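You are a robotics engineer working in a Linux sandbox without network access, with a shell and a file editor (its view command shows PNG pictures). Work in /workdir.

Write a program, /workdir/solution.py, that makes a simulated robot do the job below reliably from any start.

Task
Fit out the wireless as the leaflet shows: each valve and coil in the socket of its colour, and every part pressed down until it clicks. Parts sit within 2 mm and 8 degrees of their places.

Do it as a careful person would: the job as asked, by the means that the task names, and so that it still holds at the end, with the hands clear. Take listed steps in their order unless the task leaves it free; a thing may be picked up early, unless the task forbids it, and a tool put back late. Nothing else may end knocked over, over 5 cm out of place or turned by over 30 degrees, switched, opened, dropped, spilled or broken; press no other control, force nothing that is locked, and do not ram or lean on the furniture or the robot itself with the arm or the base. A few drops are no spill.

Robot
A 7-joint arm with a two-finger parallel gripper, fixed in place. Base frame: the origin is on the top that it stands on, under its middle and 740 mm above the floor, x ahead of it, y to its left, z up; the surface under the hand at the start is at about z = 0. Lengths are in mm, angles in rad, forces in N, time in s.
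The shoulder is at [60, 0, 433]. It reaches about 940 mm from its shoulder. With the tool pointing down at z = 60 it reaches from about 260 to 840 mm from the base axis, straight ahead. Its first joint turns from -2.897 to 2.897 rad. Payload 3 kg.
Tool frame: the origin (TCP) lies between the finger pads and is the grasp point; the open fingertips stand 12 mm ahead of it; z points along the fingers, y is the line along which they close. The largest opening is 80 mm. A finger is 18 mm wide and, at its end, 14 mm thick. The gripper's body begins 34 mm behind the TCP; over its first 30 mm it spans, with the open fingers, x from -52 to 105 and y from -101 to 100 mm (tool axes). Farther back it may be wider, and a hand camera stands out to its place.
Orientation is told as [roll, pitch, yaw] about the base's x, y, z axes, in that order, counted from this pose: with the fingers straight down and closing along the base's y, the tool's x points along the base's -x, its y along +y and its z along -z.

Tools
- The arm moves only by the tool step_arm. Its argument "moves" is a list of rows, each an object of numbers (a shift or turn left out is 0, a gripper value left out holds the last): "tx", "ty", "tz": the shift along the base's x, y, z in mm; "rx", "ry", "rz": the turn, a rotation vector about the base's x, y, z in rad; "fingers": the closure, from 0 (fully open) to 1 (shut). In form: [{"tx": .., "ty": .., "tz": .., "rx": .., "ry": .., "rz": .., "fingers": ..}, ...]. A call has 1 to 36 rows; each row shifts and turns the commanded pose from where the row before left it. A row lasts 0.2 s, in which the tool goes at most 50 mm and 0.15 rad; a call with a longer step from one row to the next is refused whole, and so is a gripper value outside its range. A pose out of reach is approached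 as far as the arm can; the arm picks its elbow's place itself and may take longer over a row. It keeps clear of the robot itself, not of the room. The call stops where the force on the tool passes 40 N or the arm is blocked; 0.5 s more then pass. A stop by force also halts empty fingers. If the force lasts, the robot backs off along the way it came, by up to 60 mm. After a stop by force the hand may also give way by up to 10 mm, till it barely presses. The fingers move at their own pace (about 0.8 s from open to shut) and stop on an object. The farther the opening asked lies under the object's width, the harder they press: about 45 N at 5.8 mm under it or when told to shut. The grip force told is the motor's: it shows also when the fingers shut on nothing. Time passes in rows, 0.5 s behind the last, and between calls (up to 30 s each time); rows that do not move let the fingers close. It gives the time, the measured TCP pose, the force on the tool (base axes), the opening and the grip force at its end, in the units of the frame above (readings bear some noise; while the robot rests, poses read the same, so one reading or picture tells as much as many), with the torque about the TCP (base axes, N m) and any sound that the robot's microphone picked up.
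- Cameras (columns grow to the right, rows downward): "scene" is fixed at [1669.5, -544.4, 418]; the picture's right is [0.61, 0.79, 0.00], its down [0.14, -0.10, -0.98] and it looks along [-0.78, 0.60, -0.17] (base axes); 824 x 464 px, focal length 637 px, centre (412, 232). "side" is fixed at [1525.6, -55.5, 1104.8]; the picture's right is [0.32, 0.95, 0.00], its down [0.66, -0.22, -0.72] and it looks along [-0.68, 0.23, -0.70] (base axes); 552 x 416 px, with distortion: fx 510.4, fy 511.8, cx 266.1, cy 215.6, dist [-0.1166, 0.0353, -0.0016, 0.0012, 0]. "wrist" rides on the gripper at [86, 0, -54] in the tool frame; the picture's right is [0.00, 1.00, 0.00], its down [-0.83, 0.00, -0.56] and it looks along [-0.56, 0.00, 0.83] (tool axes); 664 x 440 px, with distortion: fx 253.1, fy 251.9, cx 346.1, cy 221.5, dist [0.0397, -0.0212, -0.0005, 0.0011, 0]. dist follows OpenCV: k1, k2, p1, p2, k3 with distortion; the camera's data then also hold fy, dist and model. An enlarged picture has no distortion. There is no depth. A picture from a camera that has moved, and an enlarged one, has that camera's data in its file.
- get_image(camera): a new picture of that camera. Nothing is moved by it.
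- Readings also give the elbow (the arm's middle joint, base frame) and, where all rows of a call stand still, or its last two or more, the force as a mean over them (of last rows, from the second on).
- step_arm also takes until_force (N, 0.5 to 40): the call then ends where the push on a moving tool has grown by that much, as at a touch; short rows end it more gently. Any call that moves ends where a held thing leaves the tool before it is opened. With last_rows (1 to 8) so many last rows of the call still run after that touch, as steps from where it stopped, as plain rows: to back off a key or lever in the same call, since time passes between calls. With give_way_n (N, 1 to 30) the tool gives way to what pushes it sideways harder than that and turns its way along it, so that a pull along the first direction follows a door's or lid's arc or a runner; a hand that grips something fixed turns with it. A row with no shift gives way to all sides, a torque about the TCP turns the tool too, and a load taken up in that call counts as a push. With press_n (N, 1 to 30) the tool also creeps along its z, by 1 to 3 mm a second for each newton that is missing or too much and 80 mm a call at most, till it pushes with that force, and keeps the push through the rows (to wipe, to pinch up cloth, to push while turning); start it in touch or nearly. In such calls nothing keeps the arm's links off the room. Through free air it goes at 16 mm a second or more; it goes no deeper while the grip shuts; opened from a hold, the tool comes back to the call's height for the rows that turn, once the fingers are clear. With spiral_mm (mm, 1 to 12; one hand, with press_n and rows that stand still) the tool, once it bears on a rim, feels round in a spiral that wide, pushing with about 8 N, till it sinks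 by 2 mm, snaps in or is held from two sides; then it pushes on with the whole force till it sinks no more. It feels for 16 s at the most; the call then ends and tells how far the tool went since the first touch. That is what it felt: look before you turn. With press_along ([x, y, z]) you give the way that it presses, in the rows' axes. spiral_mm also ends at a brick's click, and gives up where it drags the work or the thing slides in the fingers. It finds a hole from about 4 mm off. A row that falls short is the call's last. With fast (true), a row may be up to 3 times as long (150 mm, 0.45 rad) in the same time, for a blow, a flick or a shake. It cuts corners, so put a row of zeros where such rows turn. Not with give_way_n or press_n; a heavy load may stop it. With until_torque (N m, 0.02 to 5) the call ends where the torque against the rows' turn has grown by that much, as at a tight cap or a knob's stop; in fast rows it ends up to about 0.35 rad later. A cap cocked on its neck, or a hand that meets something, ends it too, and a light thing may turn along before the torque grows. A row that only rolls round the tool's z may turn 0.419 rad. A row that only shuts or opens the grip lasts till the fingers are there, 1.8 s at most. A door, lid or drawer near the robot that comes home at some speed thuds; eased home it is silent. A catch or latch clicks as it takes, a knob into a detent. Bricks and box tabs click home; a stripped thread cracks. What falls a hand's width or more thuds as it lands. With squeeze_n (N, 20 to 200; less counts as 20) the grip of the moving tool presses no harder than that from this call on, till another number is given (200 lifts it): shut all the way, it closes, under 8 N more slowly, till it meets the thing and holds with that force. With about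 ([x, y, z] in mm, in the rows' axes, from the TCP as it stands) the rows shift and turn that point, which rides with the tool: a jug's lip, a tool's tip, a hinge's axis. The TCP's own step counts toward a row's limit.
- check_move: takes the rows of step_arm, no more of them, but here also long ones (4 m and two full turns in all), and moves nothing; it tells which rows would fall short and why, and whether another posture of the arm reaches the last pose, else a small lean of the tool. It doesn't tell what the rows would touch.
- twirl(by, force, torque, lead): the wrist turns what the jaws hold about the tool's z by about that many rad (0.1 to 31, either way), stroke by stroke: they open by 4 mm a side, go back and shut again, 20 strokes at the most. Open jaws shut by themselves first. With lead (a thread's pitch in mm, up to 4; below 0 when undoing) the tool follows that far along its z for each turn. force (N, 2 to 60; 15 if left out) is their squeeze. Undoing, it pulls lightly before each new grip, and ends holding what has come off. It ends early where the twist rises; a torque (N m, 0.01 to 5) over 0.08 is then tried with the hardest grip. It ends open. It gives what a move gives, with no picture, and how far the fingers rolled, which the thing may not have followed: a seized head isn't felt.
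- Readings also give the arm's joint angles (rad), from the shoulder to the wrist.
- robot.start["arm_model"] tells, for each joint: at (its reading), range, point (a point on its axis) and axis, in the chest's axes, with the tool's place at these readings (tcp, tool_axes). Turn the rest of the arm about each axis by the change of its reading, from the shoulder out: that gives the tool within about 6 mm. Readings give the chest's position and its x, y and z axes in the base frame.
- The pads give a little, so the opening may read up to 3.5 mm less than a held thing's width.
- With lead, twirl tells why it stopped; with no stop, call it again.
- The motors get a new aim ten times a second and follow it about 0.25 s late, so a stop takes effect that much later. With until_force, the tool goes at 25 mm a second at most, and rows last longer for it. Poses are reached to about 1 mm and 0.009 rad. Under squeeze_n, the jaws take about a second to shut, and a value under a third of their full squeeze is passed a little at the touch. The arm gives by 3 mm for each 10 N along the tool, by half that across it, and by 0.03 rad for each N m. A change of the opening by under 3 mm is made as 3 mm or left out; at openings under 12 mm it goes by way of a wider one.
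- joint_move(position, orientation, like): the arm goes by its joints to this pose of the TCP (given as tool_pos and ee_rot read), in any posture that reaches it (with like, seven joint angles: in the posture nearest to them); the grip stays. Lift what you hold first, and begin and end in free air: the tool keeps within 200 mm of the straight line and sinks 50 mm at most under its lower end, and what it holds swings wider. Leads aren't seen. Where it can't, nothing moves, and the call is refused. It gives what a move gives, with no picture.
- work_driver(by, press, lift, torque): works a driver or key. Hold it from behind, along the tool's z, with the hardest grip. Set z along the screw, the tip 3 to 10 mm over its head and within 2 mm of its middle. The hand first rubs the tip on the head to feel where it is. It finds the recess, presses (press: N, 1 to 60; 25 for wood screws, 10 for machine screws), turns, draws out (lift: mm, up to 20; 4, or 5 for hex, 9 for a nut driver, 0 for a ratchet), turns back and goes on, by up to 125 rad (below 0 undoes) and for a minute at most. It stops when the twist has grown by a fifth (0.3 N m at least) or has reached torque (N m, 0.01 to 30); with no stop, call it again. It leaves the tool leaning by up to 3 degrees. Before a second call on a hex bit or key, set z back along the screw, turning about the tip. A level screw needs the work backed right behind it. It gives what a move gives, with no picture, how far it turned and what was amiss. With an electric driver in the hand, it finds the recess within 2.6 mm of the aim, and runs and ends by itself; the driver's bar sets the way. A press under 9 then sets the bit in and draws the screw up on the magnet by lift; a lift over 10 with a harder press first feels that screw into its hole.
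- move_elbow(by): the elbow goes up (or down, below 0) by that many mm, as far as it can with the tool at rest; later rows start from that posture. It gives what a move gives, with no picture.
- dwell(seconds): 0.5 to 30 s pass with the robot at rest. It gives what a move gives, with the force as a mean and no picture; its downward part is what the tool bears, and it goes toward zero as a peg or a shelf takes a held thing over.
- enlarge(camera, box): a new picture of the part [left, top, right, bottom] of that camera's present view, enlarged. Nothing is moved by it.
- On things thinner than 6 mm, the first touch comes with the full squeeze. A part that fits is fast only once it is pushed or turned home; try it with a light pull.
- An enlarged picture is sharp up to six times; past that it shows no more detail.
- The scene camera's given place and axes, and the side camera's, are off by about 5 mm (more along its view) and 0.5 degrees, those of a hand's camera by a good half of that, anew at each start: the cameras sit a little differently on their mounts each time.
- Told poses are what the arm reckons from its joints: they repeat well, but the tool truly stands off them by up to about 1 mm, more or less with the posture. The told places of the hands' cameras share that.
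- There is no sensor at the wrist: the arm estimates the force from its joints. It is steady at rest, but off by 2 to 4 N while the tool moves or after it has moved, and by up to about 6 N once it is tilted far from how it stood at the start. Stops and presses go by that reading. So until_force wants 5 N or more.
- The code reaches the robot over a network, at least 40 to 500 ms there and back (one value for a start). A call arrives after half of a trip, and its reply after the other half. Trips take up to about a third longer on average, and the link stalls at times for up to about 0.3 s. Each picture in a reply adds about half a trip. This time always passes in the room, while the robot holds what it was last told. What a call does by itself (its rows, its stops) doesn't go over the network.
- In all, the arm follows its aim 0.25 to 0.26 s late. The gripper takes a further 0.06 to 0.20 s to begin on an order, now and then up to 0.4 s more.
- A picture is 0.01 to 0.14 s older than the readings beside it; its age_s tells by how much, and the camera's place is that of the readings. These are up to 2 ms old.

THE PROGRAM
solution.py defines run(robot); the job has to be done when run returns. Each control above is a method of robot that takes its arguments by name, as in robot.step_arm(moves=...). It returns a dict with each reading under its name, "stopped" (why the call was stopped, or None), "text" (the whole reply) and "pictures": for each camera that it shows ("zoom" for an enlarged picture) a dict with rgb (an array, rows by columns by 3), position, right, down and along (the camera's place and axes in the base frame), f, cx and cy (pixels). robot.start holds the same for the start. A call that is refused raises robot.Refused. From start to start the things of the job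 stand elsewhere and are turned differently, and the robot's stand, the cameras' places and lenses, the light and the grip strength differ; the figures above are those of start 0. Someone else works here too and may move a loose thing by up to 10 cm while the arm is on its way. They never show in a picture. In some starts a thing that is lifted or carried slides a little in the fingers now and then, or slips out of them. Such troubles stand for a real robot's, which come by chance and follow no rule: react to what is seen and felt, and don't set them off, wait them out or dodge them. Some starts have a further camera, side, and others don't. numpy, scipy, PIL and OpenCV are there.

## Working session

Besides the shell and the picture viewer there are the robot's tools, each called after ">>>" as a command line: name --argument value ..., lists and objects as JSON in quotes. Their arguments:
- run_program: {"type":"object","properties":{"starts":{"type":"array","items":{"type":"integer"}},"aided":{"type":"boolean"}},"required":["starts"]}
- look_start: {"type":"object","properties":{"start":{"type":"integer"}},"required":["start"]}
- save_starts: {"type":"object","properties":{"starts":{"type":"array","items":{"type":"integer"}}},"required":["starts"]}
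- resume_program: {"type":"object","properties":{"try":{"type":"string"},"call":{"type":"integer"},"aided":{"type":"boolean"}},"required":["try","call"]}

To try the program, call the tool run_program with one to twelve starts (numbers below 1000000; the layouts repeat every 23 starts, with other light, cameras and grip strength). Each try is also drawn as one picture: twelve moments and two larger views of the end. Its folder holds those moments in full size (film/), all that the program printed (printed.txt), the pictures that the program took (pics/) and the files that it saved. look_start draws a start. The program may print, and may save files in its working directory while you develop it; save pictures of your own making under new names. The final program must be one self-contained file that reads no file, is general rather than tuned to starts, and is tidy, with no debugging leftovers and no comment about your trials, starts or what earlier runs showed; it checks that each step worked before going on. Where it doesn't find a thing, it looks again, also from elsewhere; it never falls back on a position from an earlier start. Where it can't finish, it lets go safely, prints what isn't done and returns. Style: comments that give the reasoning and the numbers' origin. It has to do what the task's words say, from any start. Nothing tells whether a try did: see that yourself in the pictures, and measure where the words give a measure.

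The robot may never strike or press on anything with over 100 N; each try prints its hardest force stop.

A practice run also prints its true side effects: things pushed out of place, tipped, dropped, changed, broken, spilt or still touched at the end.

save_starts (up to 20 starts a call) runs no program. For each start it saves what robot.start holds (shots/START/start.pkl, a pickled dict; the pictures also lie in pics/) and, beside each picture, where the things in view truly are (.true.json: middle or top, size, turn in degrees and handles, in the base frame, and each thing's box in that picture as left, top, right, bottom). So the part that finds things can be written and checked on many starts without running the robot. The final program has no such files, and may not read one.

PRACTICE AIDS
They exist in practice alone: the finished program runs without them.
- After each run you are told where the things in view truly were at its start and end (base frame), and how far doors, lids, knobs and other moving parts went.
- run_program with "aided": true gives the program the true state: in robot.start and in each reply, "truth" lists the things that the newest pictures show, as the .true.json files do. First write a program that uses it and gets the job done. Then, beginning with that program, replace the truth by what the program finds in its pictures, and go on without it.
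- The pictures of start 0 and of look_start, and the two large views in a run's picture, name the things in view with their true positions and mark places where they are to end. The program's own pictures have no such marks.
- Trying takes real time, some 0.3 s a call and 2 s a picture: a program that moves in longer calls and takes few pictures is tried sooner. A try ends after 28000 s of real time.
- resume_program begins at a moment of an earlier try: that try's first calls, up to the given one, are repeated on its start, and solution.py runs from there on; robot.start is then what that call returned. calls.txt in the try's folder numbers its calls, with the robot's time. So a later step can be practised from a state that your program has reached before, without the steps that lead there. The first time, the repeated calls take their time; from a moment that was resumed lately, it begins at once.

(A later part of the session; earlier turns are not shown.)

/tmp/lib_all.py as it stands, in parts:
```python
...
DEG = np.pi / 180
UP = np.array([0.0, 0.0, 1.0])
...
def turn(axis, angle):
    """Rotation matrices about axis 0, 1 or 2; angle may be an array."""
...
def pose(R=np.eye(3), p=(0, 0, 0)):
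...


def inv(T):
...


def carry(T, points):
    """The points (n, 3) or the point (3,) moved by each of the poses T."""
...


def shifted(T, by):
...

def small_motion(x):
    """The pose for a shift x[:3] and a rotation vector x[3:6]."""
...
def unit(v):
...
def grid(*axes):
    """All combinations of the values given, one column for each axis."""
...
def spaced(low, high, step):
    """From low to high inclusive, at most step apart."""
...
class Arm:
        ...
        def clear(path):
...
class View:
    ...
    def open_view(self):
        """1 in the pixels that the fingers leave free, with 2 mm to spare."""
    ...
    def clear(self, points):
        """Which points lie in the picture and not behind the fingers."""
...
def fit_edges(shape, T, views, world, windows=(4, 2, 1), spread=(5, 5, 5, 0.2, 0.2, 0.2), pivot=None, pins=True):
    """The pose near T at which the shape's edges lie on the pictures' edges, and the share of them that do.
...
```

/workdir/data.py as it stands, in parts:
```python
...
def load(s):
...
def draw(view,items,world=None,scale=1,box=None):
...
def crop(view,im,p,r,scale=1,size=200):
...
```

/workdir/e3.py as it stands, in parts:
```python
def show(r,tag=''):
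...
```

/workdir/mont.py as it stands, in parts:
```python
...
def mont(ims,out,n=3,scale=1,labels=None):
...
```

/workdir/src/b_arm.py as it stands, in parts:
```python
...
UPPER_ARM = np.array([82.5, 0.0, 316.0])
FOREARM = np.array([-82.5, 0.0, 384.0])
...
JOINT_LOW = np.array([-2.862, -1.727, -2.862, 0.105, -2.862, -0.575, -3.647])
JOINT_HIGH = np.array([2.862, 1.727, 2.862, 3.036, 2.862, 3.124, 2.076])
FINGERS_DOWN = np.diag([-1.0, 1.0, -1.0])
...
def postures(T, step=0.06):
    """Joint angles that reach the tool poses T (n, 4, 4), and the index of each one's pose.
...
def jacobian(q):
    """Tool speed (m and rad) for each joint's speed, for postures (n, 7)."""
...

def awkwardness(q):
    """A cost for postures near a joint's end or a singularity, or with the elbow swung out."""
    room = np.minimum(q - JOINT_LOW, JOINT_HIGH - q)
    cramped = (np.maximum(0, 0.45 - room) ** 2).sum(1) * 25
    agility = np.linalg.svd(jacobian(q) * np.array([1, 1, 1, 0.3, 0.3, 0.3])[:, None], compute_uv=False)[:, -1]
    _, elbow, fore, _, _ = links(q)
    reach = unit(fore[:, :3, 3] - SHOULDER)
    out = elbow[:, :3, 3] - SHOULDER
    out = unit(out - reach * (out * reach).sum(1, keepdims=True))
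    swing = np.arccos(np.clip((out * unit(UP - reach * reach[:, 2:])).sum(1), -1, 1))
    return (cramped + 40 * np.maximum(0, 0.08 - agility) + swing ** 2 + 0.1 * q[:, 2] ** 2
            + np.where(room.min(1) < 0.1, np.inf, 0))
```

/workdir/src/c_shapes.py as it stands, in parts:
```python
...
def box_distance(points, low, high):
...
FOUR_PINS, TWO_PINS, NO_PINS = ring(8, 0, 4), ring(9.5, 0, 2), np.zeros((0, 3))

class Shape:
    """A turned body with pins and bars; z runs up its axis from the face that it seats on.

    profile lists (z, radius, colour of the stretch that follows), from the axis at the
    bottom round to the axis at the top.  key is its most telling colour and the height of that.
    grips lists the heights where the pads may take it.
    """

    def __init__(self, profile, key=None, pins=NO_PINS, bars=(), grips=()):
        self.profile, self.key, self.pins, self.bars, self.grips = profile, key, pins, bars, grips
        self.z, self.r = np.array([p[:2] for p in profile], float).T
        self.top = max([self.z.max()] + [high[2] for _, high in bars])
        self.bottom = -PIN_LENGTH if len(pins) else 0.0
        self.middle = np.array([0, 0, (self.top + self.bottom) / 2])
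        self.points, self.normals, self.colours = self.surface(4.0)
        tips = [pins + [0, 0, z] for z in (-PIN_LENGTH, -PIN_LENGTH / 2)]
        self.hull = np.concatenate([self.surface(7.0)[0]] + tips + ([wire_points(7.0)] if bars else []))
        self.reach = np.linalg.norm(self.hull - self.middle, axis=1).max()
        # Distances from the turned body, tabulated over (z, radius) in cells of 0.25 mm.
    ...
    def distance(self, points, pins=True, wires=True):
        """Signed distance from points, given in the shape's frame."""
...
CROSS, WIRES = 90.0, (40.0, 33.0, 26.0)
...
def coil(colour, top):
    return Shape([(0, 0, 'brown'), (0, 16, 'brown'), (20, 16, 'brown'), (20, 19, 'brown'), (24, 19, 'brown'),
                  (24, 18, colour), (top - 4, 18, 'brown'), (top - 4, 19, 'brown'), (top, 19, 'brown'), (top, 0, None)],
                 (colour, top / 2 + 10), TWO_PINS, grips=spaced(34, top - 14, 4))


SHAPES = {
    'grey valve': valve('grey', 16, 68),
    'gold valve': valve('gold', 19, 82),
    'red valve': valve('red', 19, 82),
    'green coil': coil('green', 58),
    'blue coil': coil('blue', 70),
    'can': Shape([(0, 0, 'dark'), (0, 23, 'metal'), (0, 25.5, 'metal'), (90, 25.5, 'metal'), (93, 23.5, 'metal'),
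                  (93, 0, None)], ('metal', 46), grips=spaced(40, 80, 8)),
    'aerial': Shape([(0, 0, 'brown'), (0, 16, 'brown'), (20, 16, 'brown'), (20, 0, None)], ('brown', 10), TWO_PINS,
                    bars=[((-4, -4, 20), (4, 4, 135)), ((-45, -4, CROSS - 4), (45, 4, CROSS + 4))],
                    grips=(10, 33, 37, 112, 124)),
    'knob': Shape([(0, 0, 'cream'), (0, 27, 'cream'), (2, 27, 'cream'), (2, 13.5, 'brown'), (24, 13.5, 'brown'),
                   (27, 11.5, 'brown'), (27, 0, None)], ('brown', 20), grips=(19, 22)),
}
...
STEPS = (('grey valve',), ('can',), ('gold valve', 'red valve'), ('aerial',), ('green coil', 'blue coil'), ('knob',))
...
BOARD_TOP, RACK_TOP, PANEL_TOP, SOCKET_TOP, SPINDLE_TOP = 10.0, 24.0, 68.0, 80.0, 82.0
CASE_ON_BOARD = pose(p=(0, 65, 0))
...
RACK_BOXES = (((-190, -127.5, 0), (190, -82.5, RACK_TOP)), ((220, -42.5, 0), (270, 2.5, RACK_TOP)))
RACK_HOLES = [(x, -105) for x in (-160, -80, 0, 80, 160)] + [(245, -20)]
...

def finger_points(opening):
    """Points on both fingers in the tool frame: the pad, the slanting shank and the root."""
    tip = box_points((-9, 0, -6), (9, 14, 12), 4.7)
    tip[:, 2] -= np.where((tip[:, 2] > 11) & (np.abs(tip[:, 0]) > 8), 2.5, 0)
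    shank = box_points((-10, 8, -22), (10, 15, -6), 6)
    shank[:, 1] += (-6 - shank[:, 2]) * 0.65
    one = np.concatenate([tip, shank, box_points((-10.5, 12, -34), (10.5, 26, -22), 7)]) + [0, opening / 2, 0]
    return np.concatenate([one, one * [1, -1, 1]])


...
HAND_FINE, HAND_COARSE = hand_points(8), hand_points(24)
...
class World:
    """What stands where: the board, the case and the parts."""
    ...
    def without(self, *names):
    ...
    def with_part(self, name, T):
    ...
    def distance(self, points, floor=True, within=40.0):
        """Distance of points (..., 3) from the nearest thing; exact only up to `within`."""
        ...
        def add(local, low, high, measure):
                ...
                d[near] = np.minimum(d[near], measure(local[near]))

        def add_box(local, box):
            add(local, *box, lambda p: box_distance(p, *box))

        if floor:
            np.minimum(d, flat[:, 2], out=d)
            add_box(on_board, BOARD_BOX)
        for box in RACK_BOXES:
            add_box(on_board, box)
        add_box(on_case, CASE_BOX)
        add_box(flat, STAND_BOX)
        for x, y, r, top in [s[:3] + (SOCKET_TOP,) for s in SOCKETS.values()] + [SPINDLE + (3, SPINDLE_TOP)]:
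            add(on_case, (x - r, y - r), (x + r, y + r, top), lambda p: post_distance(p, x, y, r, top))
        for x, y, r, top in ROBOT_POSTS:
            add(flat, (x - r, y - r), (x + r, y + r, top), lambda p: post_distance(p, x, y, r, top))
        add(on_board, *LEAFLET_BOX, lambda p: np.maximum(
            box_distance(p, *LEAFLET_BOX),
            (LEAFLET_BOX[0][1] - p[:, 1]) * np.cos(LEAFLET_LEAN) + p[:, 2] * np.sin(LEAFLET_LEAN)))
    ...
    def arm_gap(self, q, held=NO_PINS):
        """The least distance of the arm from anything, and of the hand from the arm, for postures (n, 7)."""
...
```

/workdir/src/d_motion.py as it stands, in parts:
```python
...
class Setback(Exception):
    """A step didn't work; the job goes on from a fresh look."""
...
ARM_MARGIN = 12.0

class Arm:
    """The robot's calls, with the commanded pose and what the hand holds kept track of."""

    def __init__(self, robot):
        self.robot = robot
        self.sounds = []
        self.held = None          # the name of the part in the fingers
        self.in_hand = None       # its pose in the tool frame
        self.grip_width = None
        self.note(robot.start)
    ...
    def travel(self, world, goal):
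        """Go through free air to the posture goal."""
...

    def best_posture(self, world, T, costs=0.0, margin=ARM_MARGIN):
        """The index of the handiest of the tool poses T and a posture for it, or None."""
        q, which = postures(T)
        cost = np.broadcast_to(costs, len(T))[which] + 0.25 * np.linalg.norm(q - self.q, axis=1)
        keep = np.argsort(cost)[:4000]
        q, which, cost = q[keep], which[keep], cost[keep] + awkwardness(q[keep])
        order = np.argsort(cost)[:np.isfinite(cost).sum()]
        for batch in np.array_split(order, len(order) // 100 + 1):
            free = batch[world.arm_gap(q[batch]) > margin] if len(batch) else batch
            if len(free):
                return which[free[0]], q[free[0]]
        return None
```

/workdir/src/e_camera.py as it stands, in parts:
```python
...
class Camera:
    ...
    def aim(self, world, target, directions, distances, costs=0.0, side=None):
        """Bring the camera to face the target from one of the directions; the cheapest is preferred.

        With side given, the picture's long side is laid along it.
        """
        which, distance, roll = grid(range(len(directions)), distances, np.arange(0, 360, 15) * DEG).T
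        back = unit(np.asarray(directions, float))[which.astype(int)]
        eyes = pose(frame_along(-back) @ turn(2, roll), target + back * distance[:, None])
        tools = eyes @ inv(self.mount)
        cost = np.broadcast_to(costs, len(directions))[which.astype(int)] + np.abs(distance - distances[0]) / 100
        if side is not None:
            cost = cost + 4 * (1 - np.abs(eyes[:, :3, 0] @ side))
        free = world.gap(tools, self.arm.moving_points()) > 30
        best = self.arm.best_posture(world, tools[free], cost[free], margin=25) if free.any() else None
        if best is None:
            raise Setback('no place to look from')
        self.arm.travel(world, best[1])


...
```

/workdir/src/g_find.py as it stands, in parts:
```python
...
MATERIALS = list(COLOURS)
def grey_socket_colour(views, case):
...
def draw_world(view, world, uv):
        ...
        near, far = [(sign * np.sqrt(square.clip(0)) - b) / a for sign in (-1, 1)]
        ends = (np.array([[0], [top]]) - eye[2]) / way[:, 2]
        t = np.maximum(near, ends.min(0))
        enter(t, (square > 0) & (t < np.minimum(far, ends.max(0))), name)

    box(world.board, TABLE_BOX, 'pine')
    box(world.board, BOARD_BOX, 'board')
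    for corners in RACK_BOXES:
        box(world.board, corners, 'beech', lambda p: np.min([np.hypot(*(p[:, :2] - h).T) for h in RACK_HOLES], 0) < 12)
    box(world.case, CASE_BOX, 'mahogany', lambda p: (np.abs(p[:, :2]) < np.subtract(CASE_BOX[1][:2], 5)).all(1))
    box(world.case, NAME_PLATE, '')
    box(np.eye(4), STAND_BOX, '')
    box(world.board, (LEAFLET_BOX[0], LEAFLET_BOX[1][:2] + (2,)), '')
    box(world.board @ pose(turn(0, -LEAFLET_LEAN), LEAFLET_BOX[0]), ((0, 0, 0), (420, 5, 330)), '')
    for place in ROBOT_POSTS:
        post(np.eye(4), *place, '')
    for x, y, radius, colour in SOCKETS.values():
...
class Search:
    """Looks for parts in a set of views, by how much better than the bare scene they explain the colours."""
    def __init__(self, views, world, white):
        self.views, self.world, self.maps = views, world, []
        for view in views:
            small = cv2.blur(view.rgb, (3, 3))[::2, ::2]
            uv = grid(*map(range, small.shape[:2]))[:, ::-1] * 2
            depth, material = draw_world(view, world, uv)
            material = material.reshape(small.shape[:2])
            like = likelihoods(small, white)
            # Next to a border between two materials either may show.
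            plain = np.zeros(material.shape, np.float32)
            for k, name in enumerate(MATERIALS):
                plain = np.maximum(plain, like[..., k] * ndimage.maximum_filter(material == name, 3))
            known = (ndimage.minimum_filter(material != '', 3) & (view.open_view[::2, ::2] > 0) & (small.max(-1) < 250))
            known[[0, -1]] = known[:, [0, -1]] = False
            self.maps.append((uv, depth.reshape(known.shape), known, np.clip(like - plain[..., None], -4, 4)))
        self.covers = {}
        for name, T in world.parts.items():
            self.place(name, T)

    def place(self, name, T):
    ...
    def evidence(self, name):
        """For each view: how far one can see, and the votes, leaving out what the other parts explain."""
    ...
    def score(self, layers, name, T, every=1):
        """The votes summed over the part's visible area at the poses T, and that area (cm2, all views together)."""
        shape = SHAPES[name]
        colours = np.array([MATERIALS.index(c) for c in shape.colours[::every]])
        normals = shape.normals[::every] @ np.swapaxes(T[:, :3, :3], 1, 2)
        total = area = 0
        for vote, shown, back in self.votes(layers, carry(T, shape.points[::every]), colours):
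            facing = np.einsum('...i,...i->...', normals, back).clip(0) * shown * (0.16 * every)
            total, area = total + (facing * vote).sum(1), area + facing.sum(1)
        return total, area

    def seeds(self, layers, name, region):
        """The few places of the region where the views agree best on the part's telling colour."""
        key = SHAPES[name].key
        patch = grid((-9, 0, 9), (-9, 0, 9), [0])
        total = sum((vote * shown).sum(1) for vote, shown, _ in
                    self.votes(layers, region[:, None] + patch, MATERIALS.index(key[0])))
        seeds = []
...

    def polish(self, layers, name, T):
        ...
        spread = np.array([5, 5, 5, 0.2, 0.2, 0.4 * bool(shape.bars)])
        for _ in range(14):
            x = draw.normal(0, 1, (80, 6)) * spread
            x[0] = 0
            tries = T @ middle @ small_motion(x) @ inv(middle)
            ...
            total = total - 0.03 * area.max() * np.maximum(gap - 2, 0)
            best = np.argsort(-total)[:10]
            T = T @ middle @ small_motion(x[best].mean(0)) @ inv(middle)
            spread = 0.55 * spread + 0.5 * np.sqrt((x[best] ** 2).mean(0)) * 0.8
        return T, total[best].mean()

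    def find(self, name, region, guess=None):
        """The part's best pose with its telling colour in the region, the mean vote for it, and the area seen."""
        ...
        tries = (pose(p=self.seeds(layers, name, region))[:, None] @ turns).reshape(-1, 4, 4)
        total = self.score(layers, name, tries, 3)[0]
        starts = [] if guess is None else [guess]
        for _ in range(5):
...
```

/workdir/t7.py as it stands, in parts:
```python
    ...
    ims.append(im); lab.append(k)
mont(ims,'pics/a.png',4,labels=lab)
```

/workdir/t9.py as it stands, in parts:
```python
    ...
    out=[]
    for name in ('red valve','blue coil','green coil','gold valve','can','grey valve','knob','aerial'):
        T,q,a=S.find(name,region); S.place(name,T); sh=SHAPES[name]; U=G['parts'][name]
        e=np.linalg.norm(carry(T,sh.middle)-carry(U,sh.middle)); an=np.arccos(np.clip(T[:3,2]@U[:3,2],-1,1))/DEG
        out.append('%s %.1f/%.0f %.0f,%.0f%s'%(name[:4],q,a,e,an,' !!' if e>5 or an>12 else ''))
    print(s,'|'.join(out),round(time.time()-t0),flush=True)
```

```bash
cd /workdir && python - <<'EOF'
p='/workdir/src/c_shapes.py'; s=open(p).read()
s=s.replace("""        for box in RACK_BOXES:
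            add_box(on_board, box)
""","""        for box in RACK_BOXES:
            add(on_board, *box, lambda p: np.maximum(box_distance(p, *box), -hole_distance(p)))
""")
s=s.replace('''def finger_points(opening):''','''def hole_distance(points):
    """Distance of points in the board's frame from the nearest of the rack's holes, below 0 inside one."""
    return np.linalg.norm(points[..., None, :2] - RACK_HOLES, axis=-1).min(-1) - 12


def finger_points(opening):''')
open(p,'w').write(s)
p='/workdir/src/g_find.py'; s=open(p).read()
s=s.replace("lambda p: np.min([np.hypot(*(p[:, :2] - h).T) for h in RACK_HOLES], 0) < 12)","lambda p: hole_distance(p) < 0)")
s=s.replace("""            known = (ndimage.minimum_filter(material != '', 3) & (view.open_view[::2, ::2] > 0) & (small.max(-1) < 250))
""","""            # A colour that is clipped in only some channels has a false hue.
            clipped = (small.max(-1) > 250) & (small.min(-1) < 220)
            known = ndimage.minimum_filter(material != '', 3) & (view.open_view[::2, ::2] > 0) & ~clipped
""")
open(p,'w').write(s)
p='/workdir/t9.py'; s=open(p).read()
s=s.replace("""    for name in ('red valve','blue coil','green coil','gold valve','can','grey valve','knob','aerial'):
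        T,q,a=S.find(name,region); S.place(name,T); sh=SHAPES[name]; U=G['parts'][name]
""","""    order=('red valve','blue coil','green coil','gold valve','can','grey valve','knob','aerial')
    for name in order:
        T,q,a=S.find(name,region); S.place(name,T)
    for name in order:
        T,q,a=S.find(name,region,S.world.parts[name]); sh=SHAPES[name]; U=G['parts'][name]
        T,sc=fit_edges(sh,T,S.views,S.world.without(name),(6,4,2),pins=False); S.place(name,T)
""").replace("'%s %.1f/%.0f %.0f,%.0f%s'%(name[:4],q,a,","'%s %.1f/%.2f %.0f,%.0f%s'%(name[:4],q,sc,")
open(p,'w').write(s)
EOF
export OMP_NUM_THREADS=1 OPENBLAS_NUM_THREADS=1; python t9.py "range(0,12)" > /tmp/a.txt & sleep 1; python t9.py "range(12,23)" > /tmp/b.txt; wait; cat /tmp/a.txt /tmp/b.txt
```

```text
0 red  2.8/0.42 0,0|blue 3.6/0.46 0,0|gree 2.5/0.48 0,0|gold 2.4/0.50 0,0|can 3.4/0.47 1,179 !!|grey 3.6/0.45 0,0|knob 3.3/0.63 0,0|aeri 0.9/0.45 0,0 23
1 red  3.2/0.42 0,0|blue 3.4/0.47 0,0|gree 3.0/0.38 0,0|gold 3.0/0.39 0,0|can 3.2/0.47 0,0|grey 3.5/0.44 0,0|knob 3.1/0.43 0,0|aeri 1.2/0.26 14,0 !! 24
2 red  0.9/0.17 186,93 !!|blue 0.0/0.00 511,70 !!|gree 3.3/0.40 0,0|gold 3.0/0.44 0,0|can 3.0/0.46 0,0|grey 3.3/0.38 0,0|knob 3.6/0.68 0,0|aeri 3.2/0.35 1,0 25
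3 red  3.0/0.42 0,0|blue 3.5/0.44 0,0|gree 2.7/0.48 0,0|gold 3.1/0.41 0,0|can 2.9/0.50 0,0|grey 3.4/0.43 0,0|knob 2.5/0.57 0,0|aeri 2.6/0.43 1,2 24
4 red  3.0/0.39 0,0|blue 3.5/0.38 0,0|gree 2.7/0.33 0,0|gold 3.4/0.49 0,0|can 3.5/0.51 0,0|grey 3.6/0.41 0,0|knob 3.1/0.54 0,0|aeri 1.3/0.38 0,0 25
5 red  2.0/0.52 0,0|blue 3.3/0.44 0,0|gree 3.2/0.43 0,0|gold 3.1/0.47 0,0|can 2.7/0.41 7,0 !!|grey 3.6/0.54 0,0|knob 3.6/0.68 0,0|aeri 2.7/0.35 0,0 23
6 red  3.0/0.38 0,1|blue 3.5/0.39 0,0|gree 3.2/0.36 0,0|gold 3.1/0.40 0,0|can 3.4/0.50 1,180 !!|grey 3.3/0.46 0,0|knob 3.0/0.56 0,0|aeri 1.4/0.36 8,1 !! 23
7 red  3.0/0.30 0,0|blue 3.4/0.31 0,0|gree 3.2/0.30 0,0|gold 3.3/0.36 0,0|can 3.5/0.34 2,176 !!|grey 3.5/0.34 0,0|knob 3.0/0.45 0,0|aeri 3.3/0.33 0,0 24
8 red  2.7/0.38 0,0|blue 2.9/0.40 0,0|gree 3.1/0.36 0,0|gold 3.1/0.38 0,0|can 3.1/0.47 1,0|grey 3.5/0.46 0,0|knob 3.0/0.47 0,0|aeri 2.1/0.31 0,0 27
9 red  3.0/0.37 0,0|blue 3.5/0.40 0,0|gree 3.5/0.51 0,0|gold 3.1/0.34 1,2|can 3.0/0.55 0,0|grey 3.5/0.45 0,0|knob 3.2/0.69 2,0|aeri 3.4/0.41 2,0 24
10 red  3.1/0.49 0,0|blue 3.3/0.48 0,0|gree 3.6/0.35 0,0|gold 3.4/0.49 0,0|can 3.1/0.46 0,180 !!|grey 3.2/0.54 0,0|knob 2.6/0.51 0,0|aeri 2.8/0.36 1,0 24
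11 red  1.7/0.43 0,0|blue 3.0/0.32 0,0|gree 2.6/0.27 0,0|gold 3.0/0.32 0,0|can 3.2/0.36 0,0|grey 3.4/0.35 0,0|knob 2.5/0.48 0,0|aeri 1.7/0.26 0,0 23
12 red  1.8/0.55 0,0|blue 3.2/0.45 0,0|gree 2.9/0.43 0,0|gold 3.2/0.44 0,0|can 2.7/0.41 0,0|grey 3.2/0.41 0,0|knob 2.4/0.64 0,0|aeri 3.4/0.33 0,0 23
13 red  2.9/0.30 0,0|blue 3.2/0.28 0,0|gree 2.6/0.25 0,0|gold 2.9/0.39 0,0|can 3.2/0.39 2,175 !!|grey 3.4/0.37 0,0|knob 2.2/0.56 0,0|aeri 2.9/0.39 0,0 24
14 red  3.3/0.47 0,0|blue 3.4/0.36 0,0|gree 3.0/0.45 0,0|gold 3.2/0.46 0,0|can 3.3/0.51 0,0|grey 3.2/0.42 0,0|knob 3.0/0.57 0,0|aeri 2.6/0.38 0,0 26
15 red  3.3/0.42 0,0|blue 2.9/0.39 0,0|gree 2.9/0.43 0,0|gold 3.0/0.42 0,0|can 3.6/0.46 0,180 !!|grey 3.5/0.42 0,0|knob 3.0/0.52 0,0|aeri 3.4/0.34 1,1 24
16 red  3.3/0.41 0,0|blue 3.4/0.49 0,0|gree 3.3/0.48 0,0|gold 3.3/0.50 0,0|can 3.5/0.52 2,179 !!|grey 3.6/0.48 0,0|knob 3.5/0.64 0,0|aeri 3.2/0.37 0,0 24
17 red  3.0/0.28 3,4|blue 3.4/0.30 0,0|gree 2.3/0.32 0,0|gold 3.1/0.28 0,0|can 3.4/0.39 0,0|grey 3.1/0.28 0,0|knob 3.2/0.51 0,0|aeri 3.0/0.29 0,0 24
18 red  3.0/0.44 0,0|blue 3.2/0.48 0,0|gree 3.1/0.52 0,0|gold 3.2/0.47 0,0|can 3.1/0.40 3,178 !!|grey 3.3/0.51 0,0|knob 2.7/0.71 0,0|aeri 3.1/0.40 0,0 24
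19 red  3.1/0.41 0,0|blue 3.5/0.45 0,0|gree 3.1/0.45 0,0|gold 3.2/0.37 0,0|can 3.0/0.29 4,35 !!|grey 3.3/0.41 0,0|knob 3.2/0.59 0,0|aeri 2.4/0.42 0,0 24
20 red  3.1/0.38 0,1|blue 3.4/0.45 0,0|gree 3.1/0.40 0,0|gold 3.2/0.40 0,0|can 3.1/0.44 0,0|grey 3.4/0.42 0,0|knob 3.4/0.61 0,0|aeri 2.8/0.34 0,0 25
21 red  3.0/0.32 1,0|blue 3.4/0.28 0,0|gree 3.3/0.28 0,0|gold 2.9/0.36 0,0|can 3.2/0.18 6,6 !!|grey 3.6/0.32 0,0|knob 2.9/0.39 0,0|aeri 1.9/0.37 0,0 24
22 red  2.9/0.39 0,0|blue 3.4/0.36 0,0|gree 3.2/0.35 0,0|gold 3.3/0.37 0,0|can 3.2/0.40 0,0|grey 3.6/0.39 0,0|knob 3.4/0.59 0,0|aeri 2.0/0.44 0,0 23
```

```bash
cd /workdir && python - <<'EOF'
p='/workdir/src/g_find.py'; s=open(p).read()
s=s.replace("""            # Next to a border between two materials either may show.
            plain = np.zeros(material.shape, np.float32)
""","""            # Some part not yet found may show anywhere, and next to a border between two materials either may.
            plain = like.max(-1) - 3
""")
s=s.replace("np.clip(like - plain[..., None], -4, 4)","np.maximum(like - plain[..., None], -3)")
open(p,'w').write(s)
EOF
cat > t10.py <<'EOF'
from data import *
GT=pickle.load(open('gt.pkl','rb')); ims=[]
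for s,name in ((1,'aerial'),(6,'aerial'),(2,'red valve'),(19,'can'),(21,'can'),(5,'can')):
    D=load(s); G=GT[s]; case=G['case']
    world=World(case@inv(CASE_ON_BOARD),case,G['parts']).without(name)
    for v in D['views']: v.camera=v.told@G['corr']
    white=grey_socket_colour(D['by']('cal'),case)
    S=Search(D['by']('survey','cal'),world,white)
    region=carry(world.board,grid(spaced(-450,450,7),spaced(-410,200,7),(22,38,60)))
    region=region[world.distance(region)>8]
    T,q,a=S.find(name,region); U=G['parts'][name]; sh=SHAPES[name]
    print(s,name,q,a,S.score(S.evidence(name),name,U[None]),carry(T,sh.middle)-carry(U,sh.middle))
    k=0
    for v,(dep,votes) in zip(S.views,S.evidence(name)):
        c=carry(U,sh.middle)
        if v.clear(c) and k<4:
            k+=1
            ims.append(crop(v,draw(v,[(name,T)],world,2),c,90,2,220))
            m=MATERIALS.index('beech' if name=='aerial' else sh.key[0])
            e=np.stack([votes[...,m].clip(0)*80,(dep==0)*100,(-votes[...,m]).clip(0)*80],-1).astype(np.uint8)
            ims.append(crop(v,e,c,90,.5,220))
    while len(ims)%8: ims.append(np.zeros((220,220,3),np.uint8))
mont(ims,'pics/a.png',8)
EOF
python t10.py
```

```text
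1 aerial 0.8870303752486867 41.410064488790866 (array([45.95956249]), array([34.16732305])) [  0.42805157  -1.57800461 -10.88236924]
6 aerial 1.043151776080546 34.71032251572622 (array([46.57553287]), array([35.16387313])) [ 2.45888113 -0.70240464  4.80884227]
2 red valve 0.0 0.0 (array([30.99601624]), array([29.96768341])) [-613.61796901 -300.60176497  -45.20093204]
19 can 2.201672921296893 64.32350838407558 (array([116.31280476]), array([70.65170635])) [-3.60215332  4.07241152 -1.1796333 ]
21 can 1.2997184927904593 98.6306009061881 (array([119.76358753]), array([99.41567536])) [-2.28327233  0.05142558 -0.63581497]
5 can 1.8793598760271428 98.35919514648802 (array([167.2660637]), array([106.77022348])) [ 0.61928444  5.69517878 10.79750123]
```

View /workdir/pics/a.png

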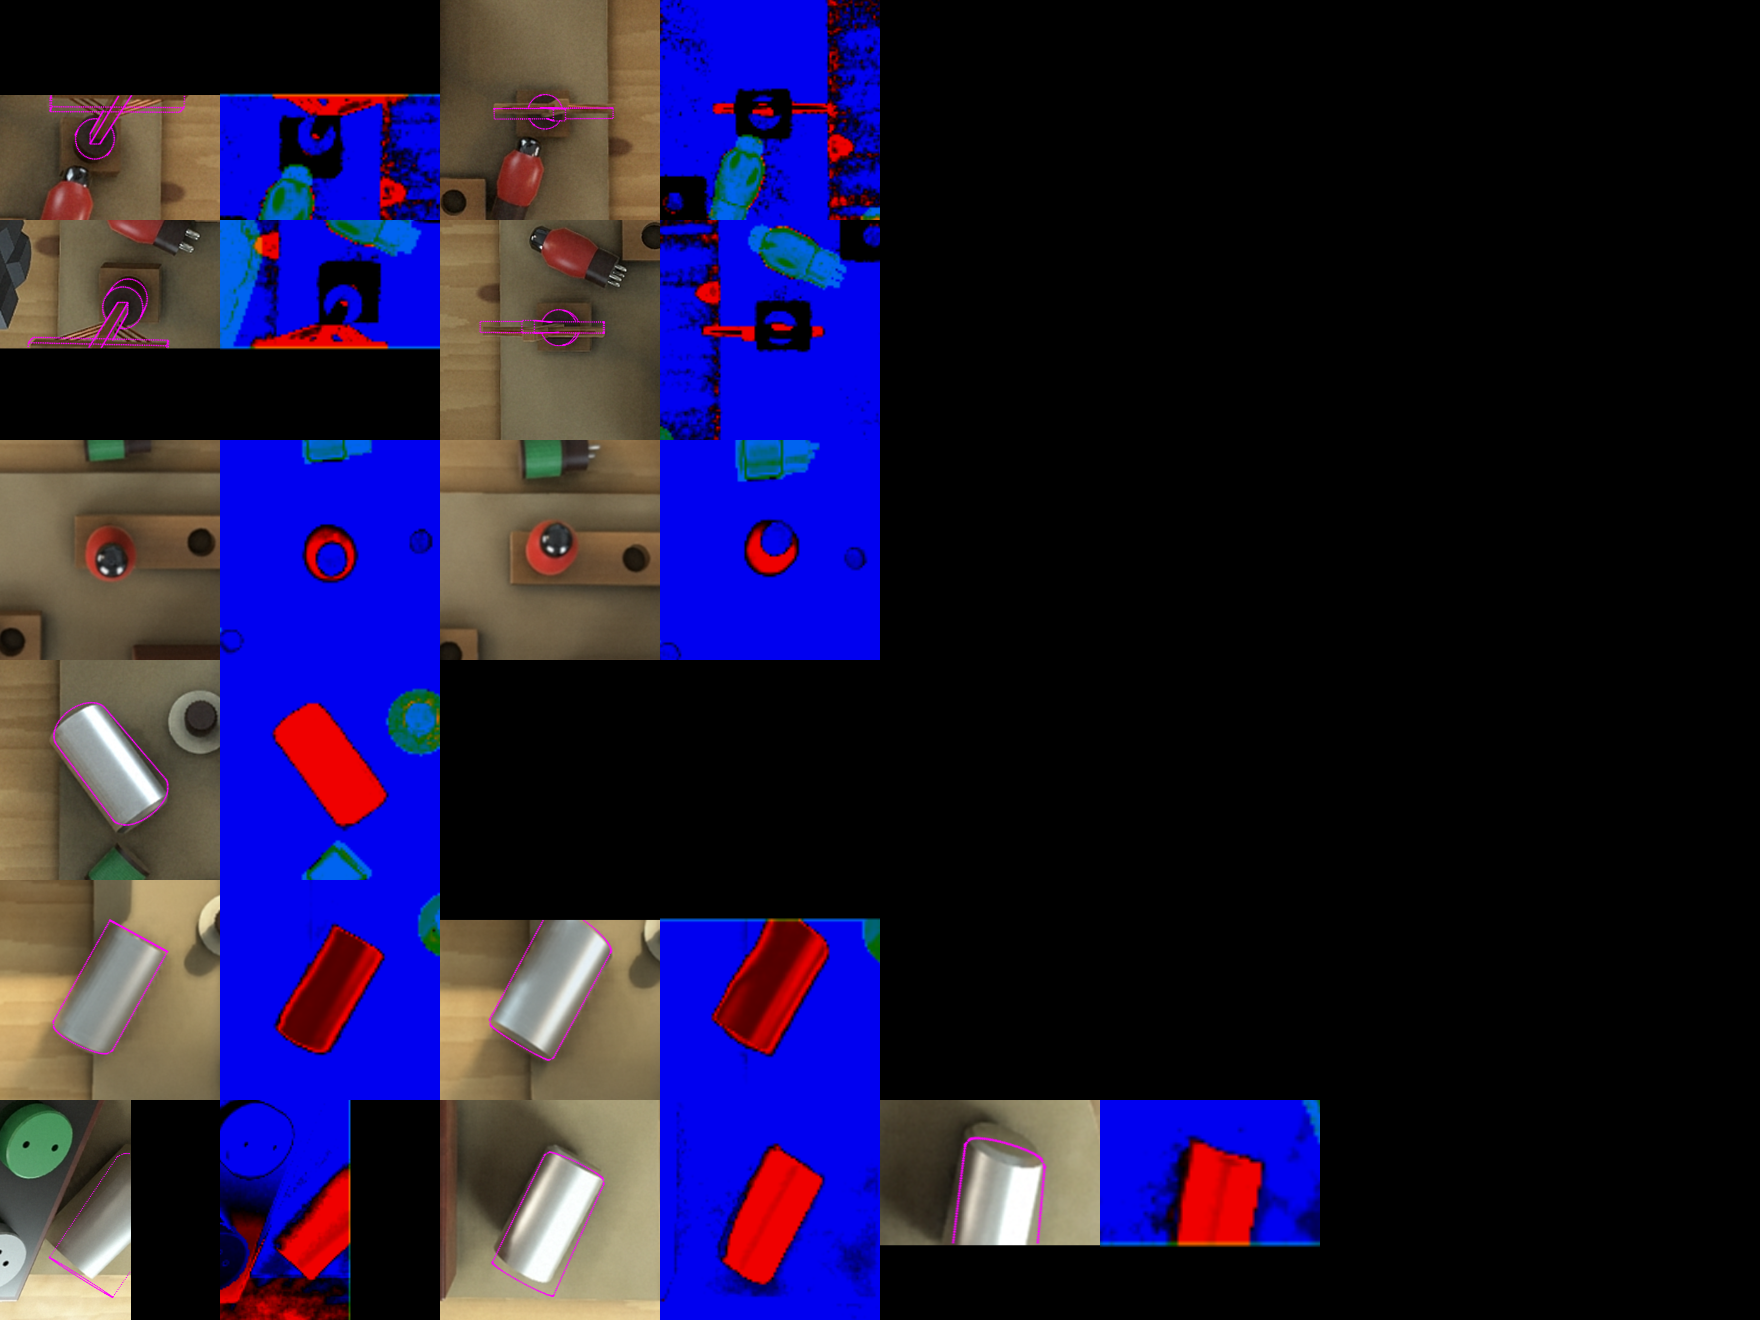

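```bash
cd /workdir && python - <<'EOF'
p='/workdir/src/g_find.py'; s=open(p).read()
s=s.replace("""            facing = np.einsum('...i,...i->...', normals, back).clip(0) * shown * (0.16 * every)
            total, area""","""            cosine = np.einsum('...i,...i->...', normals, back).clip(0)
            facing = cosine * shown * (0.16 * every)
            # Bare metal that mirrors the table has no colour of its own.
            mirrors = (colours == MATERIALS.index('metal')) & (2 * cosine * normals[..., 2] - back[..., 2] < 0.1)
            vote = np.where(mirrors, np.maximum(vote, 0), vote)
            total, area""")
s=s.replace("total = sum((vote * shown).sum(1) for","total = sum((np.maximum(vote, -0.5) * shown).sum(1) for")
s=s.replace("""        total = self.score(layers, name, tries, 3)[0]
""","""        holes = carry(self.world.board, np.c_[RACK_HOLES, [RACK_TOP] * len(RACK_HOLES)])
        holes = holes[np.linalg.norm(holes[:, None] - region, axis=-1).min(1) < 30]
        tries = np.concatenate([tries, pose(self.world.board[:3, :3] @ spins, holes[:, None]).reshape(-1, 4, 4)])
        total = self.score(layers, name, tries, 3)[0]
""")
s=s.replace("""        for _ in range(14):
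            x = draw.normal(0, 1, (80, 6)) * spread
""","""        for _ in range(16):
            x = draw.normal(0, 1, (80, 6)) * spread * draw.uniform(0.2, 1.4, (80, 1))
""")
s=s.replace("""            T = T @ middle @ small_motion(x[best].mean(0)) @ inv(middle)
            spread = 0.55 * spread + 0.5 * np.sqrt((x[best] ** 2).mean(0)) * 0.8
        return T, total[best].mean()""","""            T, spread = tries[best[0]], 0.88 * spread
        return T, total[best[0]]""").replace("best = np.argsort(-total)[:10]","best = total.argmax()").replace("best[0]","best")
open(p,'w').write(s)

p='/workdir/src/b_arm.py'; s=open(p).read()
i=s.index("def awkwardness(q):")
s=s[:i]+'''def awkwardness(q):
    """A cost for postures near a joint's end, or with the elbow swung out."""
    room = np.minimum(q - JOINT_LOW, JOINT_HIGH - q)
    cramped = (np.maximum(0, 0.45 - room) ** 2).sum(1) * 25
    upper = turn(2, q[:, 0]) @ turn(1, q[:, 1]) @ turn(2, q[:, 2])
    out = upper @ UPPER_ARM
    reach = unit(out + upper @ turn(1, q[:, 3]) @ FOREARM.T)
    out = unit(out - reach * (out * reach).sum(1, keepdims=True))
    swing = np.arccos(np.clip((out * unit(UP - reach * reach[:, 2:])).sum(1), -1, 1))
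    return cramped + swing ** 2 + 0.1 * q[:, 2] ** 2 + np.where(room.min(1) < 0.1, np.inf, 0)


def clumsiness(q):
    """A cost for postures near a singularity, where straight moves go wrong."""
    agility = np.linalg.svd(jacobian(q) * np.array([1, 1, 1, 0.3, 0.3, 0.3])[:, None], compute_uv=False)[:, -1]
    return np.where(agility < 0.025, np.inf, 40 * np.maximum(0, 0.08 - agility))
'''
open(p,'w').write(s)

p='/workdir/src/d_motion.py'; s=open(p).read()
i=s.index("    def best_posture(")
s=s[:i].rstrip()+"\n"
s=s.replace('''class Arm:
''','''def reach(world, tools, near=None, margin=ARM_MARGIN):
    """For each tool pose, the cost of the handiest free posture (infinite if there is none), and that posture."""
    costs, best = np.full(len(tools), np.inf), np.zeros((len(tools), 7))
    q, which = postures(tools, 0.12)
    cost = awkwardness(q) + (0 if near is None else 0.25 * np.linalg.norm(q - near, axis=1))
    order = np.lexsort((cost, which))
    order = order[cost[order] < 8]
    rank = np.arange(len(order)) - np.searchsorted(which[order], which[order])
    for k in (0, 2, 5, 9, 14):
        trial = order[(rank == k) & (cost[order] < costs[which[order]] - 0.3)]
        if len(trial):
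            total = cost[trial] + clumsiness(q[trial]) + np.where(world.arm_gap(q[trial]) > margin, 0, np.inf)
            better = total < costs[which[trial]]
            costs[which[trial[better]]], best[which[trial[better]]] = total[better], q[trial[better]]
    return costs, best


class Arm:
''',1)
open(p,'w').write(s)

p='/workdir/src/e_camera.py'; s=open(p).read()
s=s.replace('''        best = self.arm.best_posture(world, tools[free], cost[free], margin=25) if free.any() else None
        if best is None:
            raise Setback('no place to look from')
        self.arm.travel(world, best[1])
''','''        effort, q = reach(world, tools[free], self.arm.q, margin=25)
        effort += cost[free]
        if not np.isfinite(effort).any():
            raise Setback('no place to look from')
        self.arm.travel(world, q[effort.argmin()])
''')
open(p,'w').write(s)
EOF
cat > src/h_plan.py <<'EOF'


# --------------------------------------------------------------------------
# Planning: how to hold a part, and where to set it down on the way
# --------------------------------------------------------------------------

TURNS = 36              # grips are tried every 10 degrees round a part's axis
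PLAY = 6.0              # the open fingers leave at least this much room round the part, both sides together
LEAST_GAP = 1.5         # the errors of the camera and the arm together stay under this
APPROACH = 45.0
REGRIP = 6.0            # the cost of setting a part down and taking it again


def hand_gap(world, tools, opening):
    """How near the hand comes to anything at the tool poses; the body counts as 2 mm bigger than it is."""
    gap = world.gap(tools, finger_points(opening), within=15.0)
    for points in (HAND_COARSE, HAND_FINE[HAND_FINE[:, 2] > -103]):
        for free in np.array_split(np.flatnonzero(gap > LEAST_GAP), len(gap) // 1000 + 1):
            gap[free] = np.minimum(gap[free], world.gap(tools[free], points, within=15.0) - 2)
    return gap


def hand_costs(world, tools, openings, near=None):
    """The cost of coming to each tool pose and leaving it, both along the fingers and straight up; and the posture."""
    gap = np.zeros(len(tools))
    for opening in np.unique(openings):
        some = np.flatnonzero(openings == opening)
        gap[some] = hand_gap(world, tools[some], opening)
        points = np.concatenate([finger_points(opening), HAND_COARSE[HAND_COARSE[:, 2] > -103]])
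        for back, up in ((15, 0), (30, 0), (APPROACH, 0), (0, 15), (0, 35)):
            some = some[gap[some] > LEAST_GAP]
            away = shifted(tools[some], up * UP - back * tools[some, :3, 2])
            gap[some] = np.minimum(gap[some], world.gap(away, points, within=15.0))
    costs, q = np.full(len(tools), np.inf), np.zeros((len(tools), 7))
    free = gap > LEAST_GAP
    costs[free], q[free] = reach(world, tools[free], near)
    return costs + 8 * np.exp(-gap.clip(0) / 2.5), q


class Grips:
    """The ways to hold a part, as tool poses in its frame: one row for each kind, one column for each turn.

    A kind is a height on the part's axis, a tilt of the fingers from that axis (above 0 the camera
    goes toward the pins), and how far ahead of the TCP the axis passes between the pads.
    """

    def __init__(self, name):
        shape = SHAPES[name]
        tilts = np.union1d(np.arange(-130, 131, 10), (25, 35, 45, 55))
        height, tilt, ahead = grid(shape.grips, tilts, (2, 5, 8)).T
        kinds = pose(turn(1, -tilt * DEG) @ FINGERS_DOWN, height[:, None] * UP) @ pose(p=-ahead[:, None] * UP)
        tools = pose(turn(2, np.arange(TURNS) * 2 * np.pi / TURNS)) @ kinds[:, None]
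        width = np.array([shape.width(h) for h in height])
        fits = np.ones(tools.shape[:2], bool)
        for k, T in enumerate(tools if shape.bars else tools[:, :1]):
            fits[k] &= shape.distance(carry(T, finger_points(width[k] + 1)), wires=height[k] < CROSS).min(1) > -0.4
            if fits[k].any():
                fits[k] &= shape.distance(carry(T, HAND_FINE[HAND_FINE[:, 2] > -103])).min(1) > 3
                fits[k] &= shape.distance(carry(T @ pose(p=(0, 0, -15)), finger_points(width[k] + PLAY))).min(1) > 1
        if shape.bars:
            fits &= (height[:, None] < 20) | (np.arange(TURNS) % (TURNS // 4) == 0)     # the mast is square
        keep = fits.any(1)
        self.tools, self.width, self.tilt = tools[keep], width[keep], tilt[keep]
        # A grip is the safer the more of the pads bears and the nearer it is to the part's middle.
        firm = np.interp(ahead, (2, 5, 8), (0, 0.4, 2.5)) + np.abs(height - shape.middle[2]) / 40
        self.cost = np.where(fits, firm[:, None], np.inf)[keep]
        self.seating = np.interp(tilt, *shape.seating, left=np.inf, right=np.inf)[keep] + 3 * (ahead[keep] > 7)

    def costs(self, world, T, wanted=True, near=None):
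        """The cost of each wanted grip on the part at the pose T."""
        tools = T @ self.tools
        wanted = wanted & np.isfinite(self.cost) & (tools[..., 2, 2] < 0.05)
        costs = np.full(self.cost.shape, np.inf)
        openings = np.broadcast_to(self.width[:, None] + PLAY, costs.shape)
        costs[wanted] = hand_costs(world, tools[wanted], openings[wanted], near)[0]
        return costs


@functools.lru_cache(None)
def grips_of(name):
    return Grips(name)


def symmetric_turns(name):
    """The turns about its axis that leave a part fit for its socket."""
    count = len(SHAPES[name].pins) or TURNS
    return pose(turn(2, np.arange(count) * 2 * np.pi / count))


def seat_costs(world, name):
    """For each grip, the cost of seating the part with it, turned whichever way is best."""
    grips = grips_of(name)
    costs = grips.costs(world.without(name), world.seat(name), np.isfinite(grips.seating)[:, None])
    costs += grips.seating[:, None]
    count = len(symmetric_turns(name))
    return np.tile(costs.reshape(len(costs), count, -1).min(1), count)


def free_spots(world, name):
    """A few places on the table in front of the rack that are clear and in easy reach."""
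    spots = carry(world.board, grid(spaced(-400, 400, 25), spaced(-310, -235, 25), [0]))
    room = world.without(name).distance(spots + 45 * UP, floor=False, within=130.0)
    cost = (130 - room) / 15 + np.abs(np.linalg.norm(spots, axis=1) - 520) / 60
    cost[room < SHAPES[name].reach + 25] = np.inf
    chosen = []
    while len(chosen) < 3 and np.isfinite(cost.min()):
        chosen.append(spots[cost.argmin()])
        cost[np.linalg.norm(spots - chosen[-1], axis=1) < 120] = np.inf
    return chosen


def stands(world, name):
    """Where the part can be stood upright: pins go into a free hole of the rack, the others stand on the table."""
    if not len(SHAPES[name].pins):
        return [pose(p=spot) for spot in free_spots(world, name)]
    holes = [world.board @ pose(p=(x, y, RACK_TOP)) for x, y in RACK_HOLES]
    others = world.without(name)
    body = SHAPES[name].hull[SHAPES[name].hull[:, 2] > 6]
    holes = [T for T in holes if others.gap(T, body) > 5]
    return sorted(holes, key=lambda T: abs(np.linalg.norm(T[:2, 3]) - 500))[:4]


def beds(world, name):
    """Poses in which the part lies on a free spot, its y axis up or down: for each spot, direction and side."""
    shape = SHAPES[name]
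    # The aerial lies on its base and on its mast's tip, which is 12 mm thinner and 115 mm farther on.
    droop = np.arctan2(12, 115) if shape.bars else 0
    lying = turn(1, np.pi / 2 + droop) @ turn(2, np.array([90, -90]) * DEG)
    lying = pose((turn(2, np.arange(0, 360, 30) * DEG)[:, None] @ lying).reshape(-1, 3, 3)) @ pose(p=-shape.middle)
    lying = shifted(lying, -carry(lying, shape.hull)[..., 2].min(1)[:, None] * UP)
    return [shifted(T, spot) for spot in free_spots(world, name) for T in lying]


def onward_costs(world, name, spin_known):
    """For each grip, what it will cost to get the part seated from there."""
    grips = grips_of(name)
    seat = seat_costs(world, name)
    upright = np.full(seat.shape, np.inf)
    for T in stands(world, name)[:2]:
        every_third = np.arange(TURNS) % 3 == 0
        upright = np.minimum(upright, grips.costs(world.without(name), T, every_third).min(1, keepdims=True))
    # Standing in the rack, a part is set down blind unless the camera has its pins in view.
    blind = 3.0 * ~np.isfinite(grips.seating)[:, None]
    onward = np.minimum(seat, np.minimum(upright + blind + REGRIP, 2.5 * REGRIP) + min(seat.min(), 10))
    return onward if spin_known else np.broadcast_to(onward.mean(1, keepdims=True), onward.shape)


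def lifts_free(world, name):
    """Whether the part can go straight up without lifting another one."""
    others = world.without(name)
    return others.gap(shifted(world.parts[name], np.array([8, 16, 25, 40])[:, None] * UP), SHAPES[name].hull).min() > -2.5


def best_grip(world, name, onward=0.0):
    """The cheapest grip on a loose part as (cost, tool pose in the part's frame, width)."""
    grips = grips_of(name)
    T = world.parts[name]
    lean = np.arccos(np.clip(-(T @ grips.tools)[..., 2, 2], -1, 1))
    total = grips.costs(world.without(name), T) + grips.cost + onward + 0.5 * lean
    k = np.unravel_index(total.argmin(), total.shape)
    return total[k], grips.tools[k], grips.width[k[0]]
EOF
python - <<'EOF'
p='/workdir/src/c_shapes.py'; s=open(p).read()
s=s.replace('''    grips lists the heights where the pads may take it.
    """

    def __init__(self, profile, key=None, pins=NO_PINS, bars=(), grips=()):
        self.profile, self.key, self.pins, self.bars, self.grips = profile, key, pins, bars, grips
''','''    grips lists the heights where the pads may take it.  seating gives the tilts of the fingers from its
    axis (degrees) at which it may be seated, with a cost for each.
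    """

    def __init__(self, profile, key=None, pins=NO_PINS, bars=(), grips=(), seating=PINS_IN_VIEW):
        self.profile, self.key, self.pins, self.bars = profile, key, pins, bars
        self.grips, self.seating = grips, seating
''')
s=s.replace('''

class Shape:''','''# The base hides the pins from the camera until the fingers are tilted by 25 degrees.
PINS_IN_VIEW = ((25, 35, 50, 70), (1.5, 0, 0, 2))
ANY_TILT = ((-80, -20, 10, 50, 80), (4, 1, 0, 0, 3))


class Shape:''',1)
s=s.replace("grips=spaced(40, 80, 8))","grips=spaced(40, 80, 8), seating=ANY_TILT)")
s=s.replace("grips=(10, 33, 37, 112, 124))","grips=(10, 33, 37, 112, 124), seating=ANY_TILT)")
s=s.replace("grips=(19, 22))","grips=(16, 19, 22), seating=ANY_TILT)")
s=s.replace("grips=spaced(34, top - 14, 4))","grips=[10] + list(spaced(34, top - 14, 4)) + [top - 3])")
open(p,'w').write(s)
EOF
cat > t11.py <<'EOF'
from data import *
import time,sys
GT=pickle.load(open('gt.pkl','rb'))
def desc(name,G):
    z=G[:3,2]; a=np.arctan2(-G[2,0],-z[2])/DEG
    return 's%.0f a%.0f'%(G[2,3],a)
for s in eval(sys.argv[1]):
    G=GT[s]; case=G['case']; t0=time.time()
    world=World(case@inv(CASE_ON_BOARD),case,G['parts']); out=[]
    for name in sum(STEPS,()):
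        known=name in('aerial','can','knob')
        seat=seat_costs(world,name)
        on=onward_costs(world,name,known)
        c,g,w=best_grip(world,name,on)
        txt='%s seat %.1f/%.0f%% '%(name[:4],seat.min(),100*np.isfinite(seat.min(0)).mean())
        if np.isfinite(c): txt+='%.1f %s'%(c,desc(name,g))
        else:
            bare=World(world.board,case,{name:world.parts[name]})
            txt+='NONE' if not np.isfinite(best_grip(bare,name)[0]) else 'BLOCKED'
        if not lifts_free(world,name): txt+=' UNDER'
        out.append(txt); world=world.with_part(name,world.seat(name))
    print(s,' | '.join(out),round(time.time()-t0),flush=True)
EOF
export OMP_NUM_THREADS=1 OPENBLAS_NUM_THREADS=1; python -c "
from data import *
import time
print(len(HAND_FINE),len(HAND_COARSE),len(finger_points(40)))
for n in SHAPES:
    t=time.time(); g=grips_of(n); print(n,g.tools.shape,np.isfinite(g.seating).sum(),np.unique(g.width),time.time()-t)
"; timeout 500 python t11.py "[0,1]"
```

```text
1259 494 340
grey valve (325, 36, 4, 4) 93 [31.19769319] 0.7239432334899902
gold valve (502, 36, 4, 4) 141 [31.19769319 37.8378987 ] 1.239844799041748
red valve (502, 36, 4, 4) 141 [31.19769319 37.8378987 ] 1.26369309425354
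green coil (403, 36, 4, 4) 104 [31.19769319 36.         37.8378987 ] 0.9102182388305664
blue coil (621, 36, 4, 4) 164 [31.19769319 36.         37.8378987 ] 1.4440562725067139
can (295, 36, 4, 4) 201 [50.88110723] 1.0168209075927734
aerial (282, 36, 4, 4) 188 [ 8.         31.19769319] 6.8845579624176025
knob (231, 36, 4, 4) 189 [27.] 0.47295713424682617
0 grey seat 0.0/100% 5.6 s43 a70 | can seat 0.0/100% 1.5 s73 a50 | gold seat 0.0/100% 16.9 s8 a110 | red  seat 0.0/100% 19.1 s36 a90 | aeri seat 0.0/11% 1.4 s114 a10 | gree seat 0.0/100% 4.0 s58 a50 | blue seat 0.0/100% 7.1 s70 a55 | knob seat 0.0/100% 0.6 s24 a30 72
1 grey seat 0.0/100% 9.7 s40 a60 | can seat 0.0/100% NONE | gold seat 0.0/100% NONE | red  seat 0.0/100% 16.0 s47 a100 | aeri seat 0.0/11% 1.4 s114 a10 | gree seat 0.0/100% NONE | blue seat 0.0/100% 3.9 s68 a50 | knob seat 0.0/100% BLOCKED 60
```

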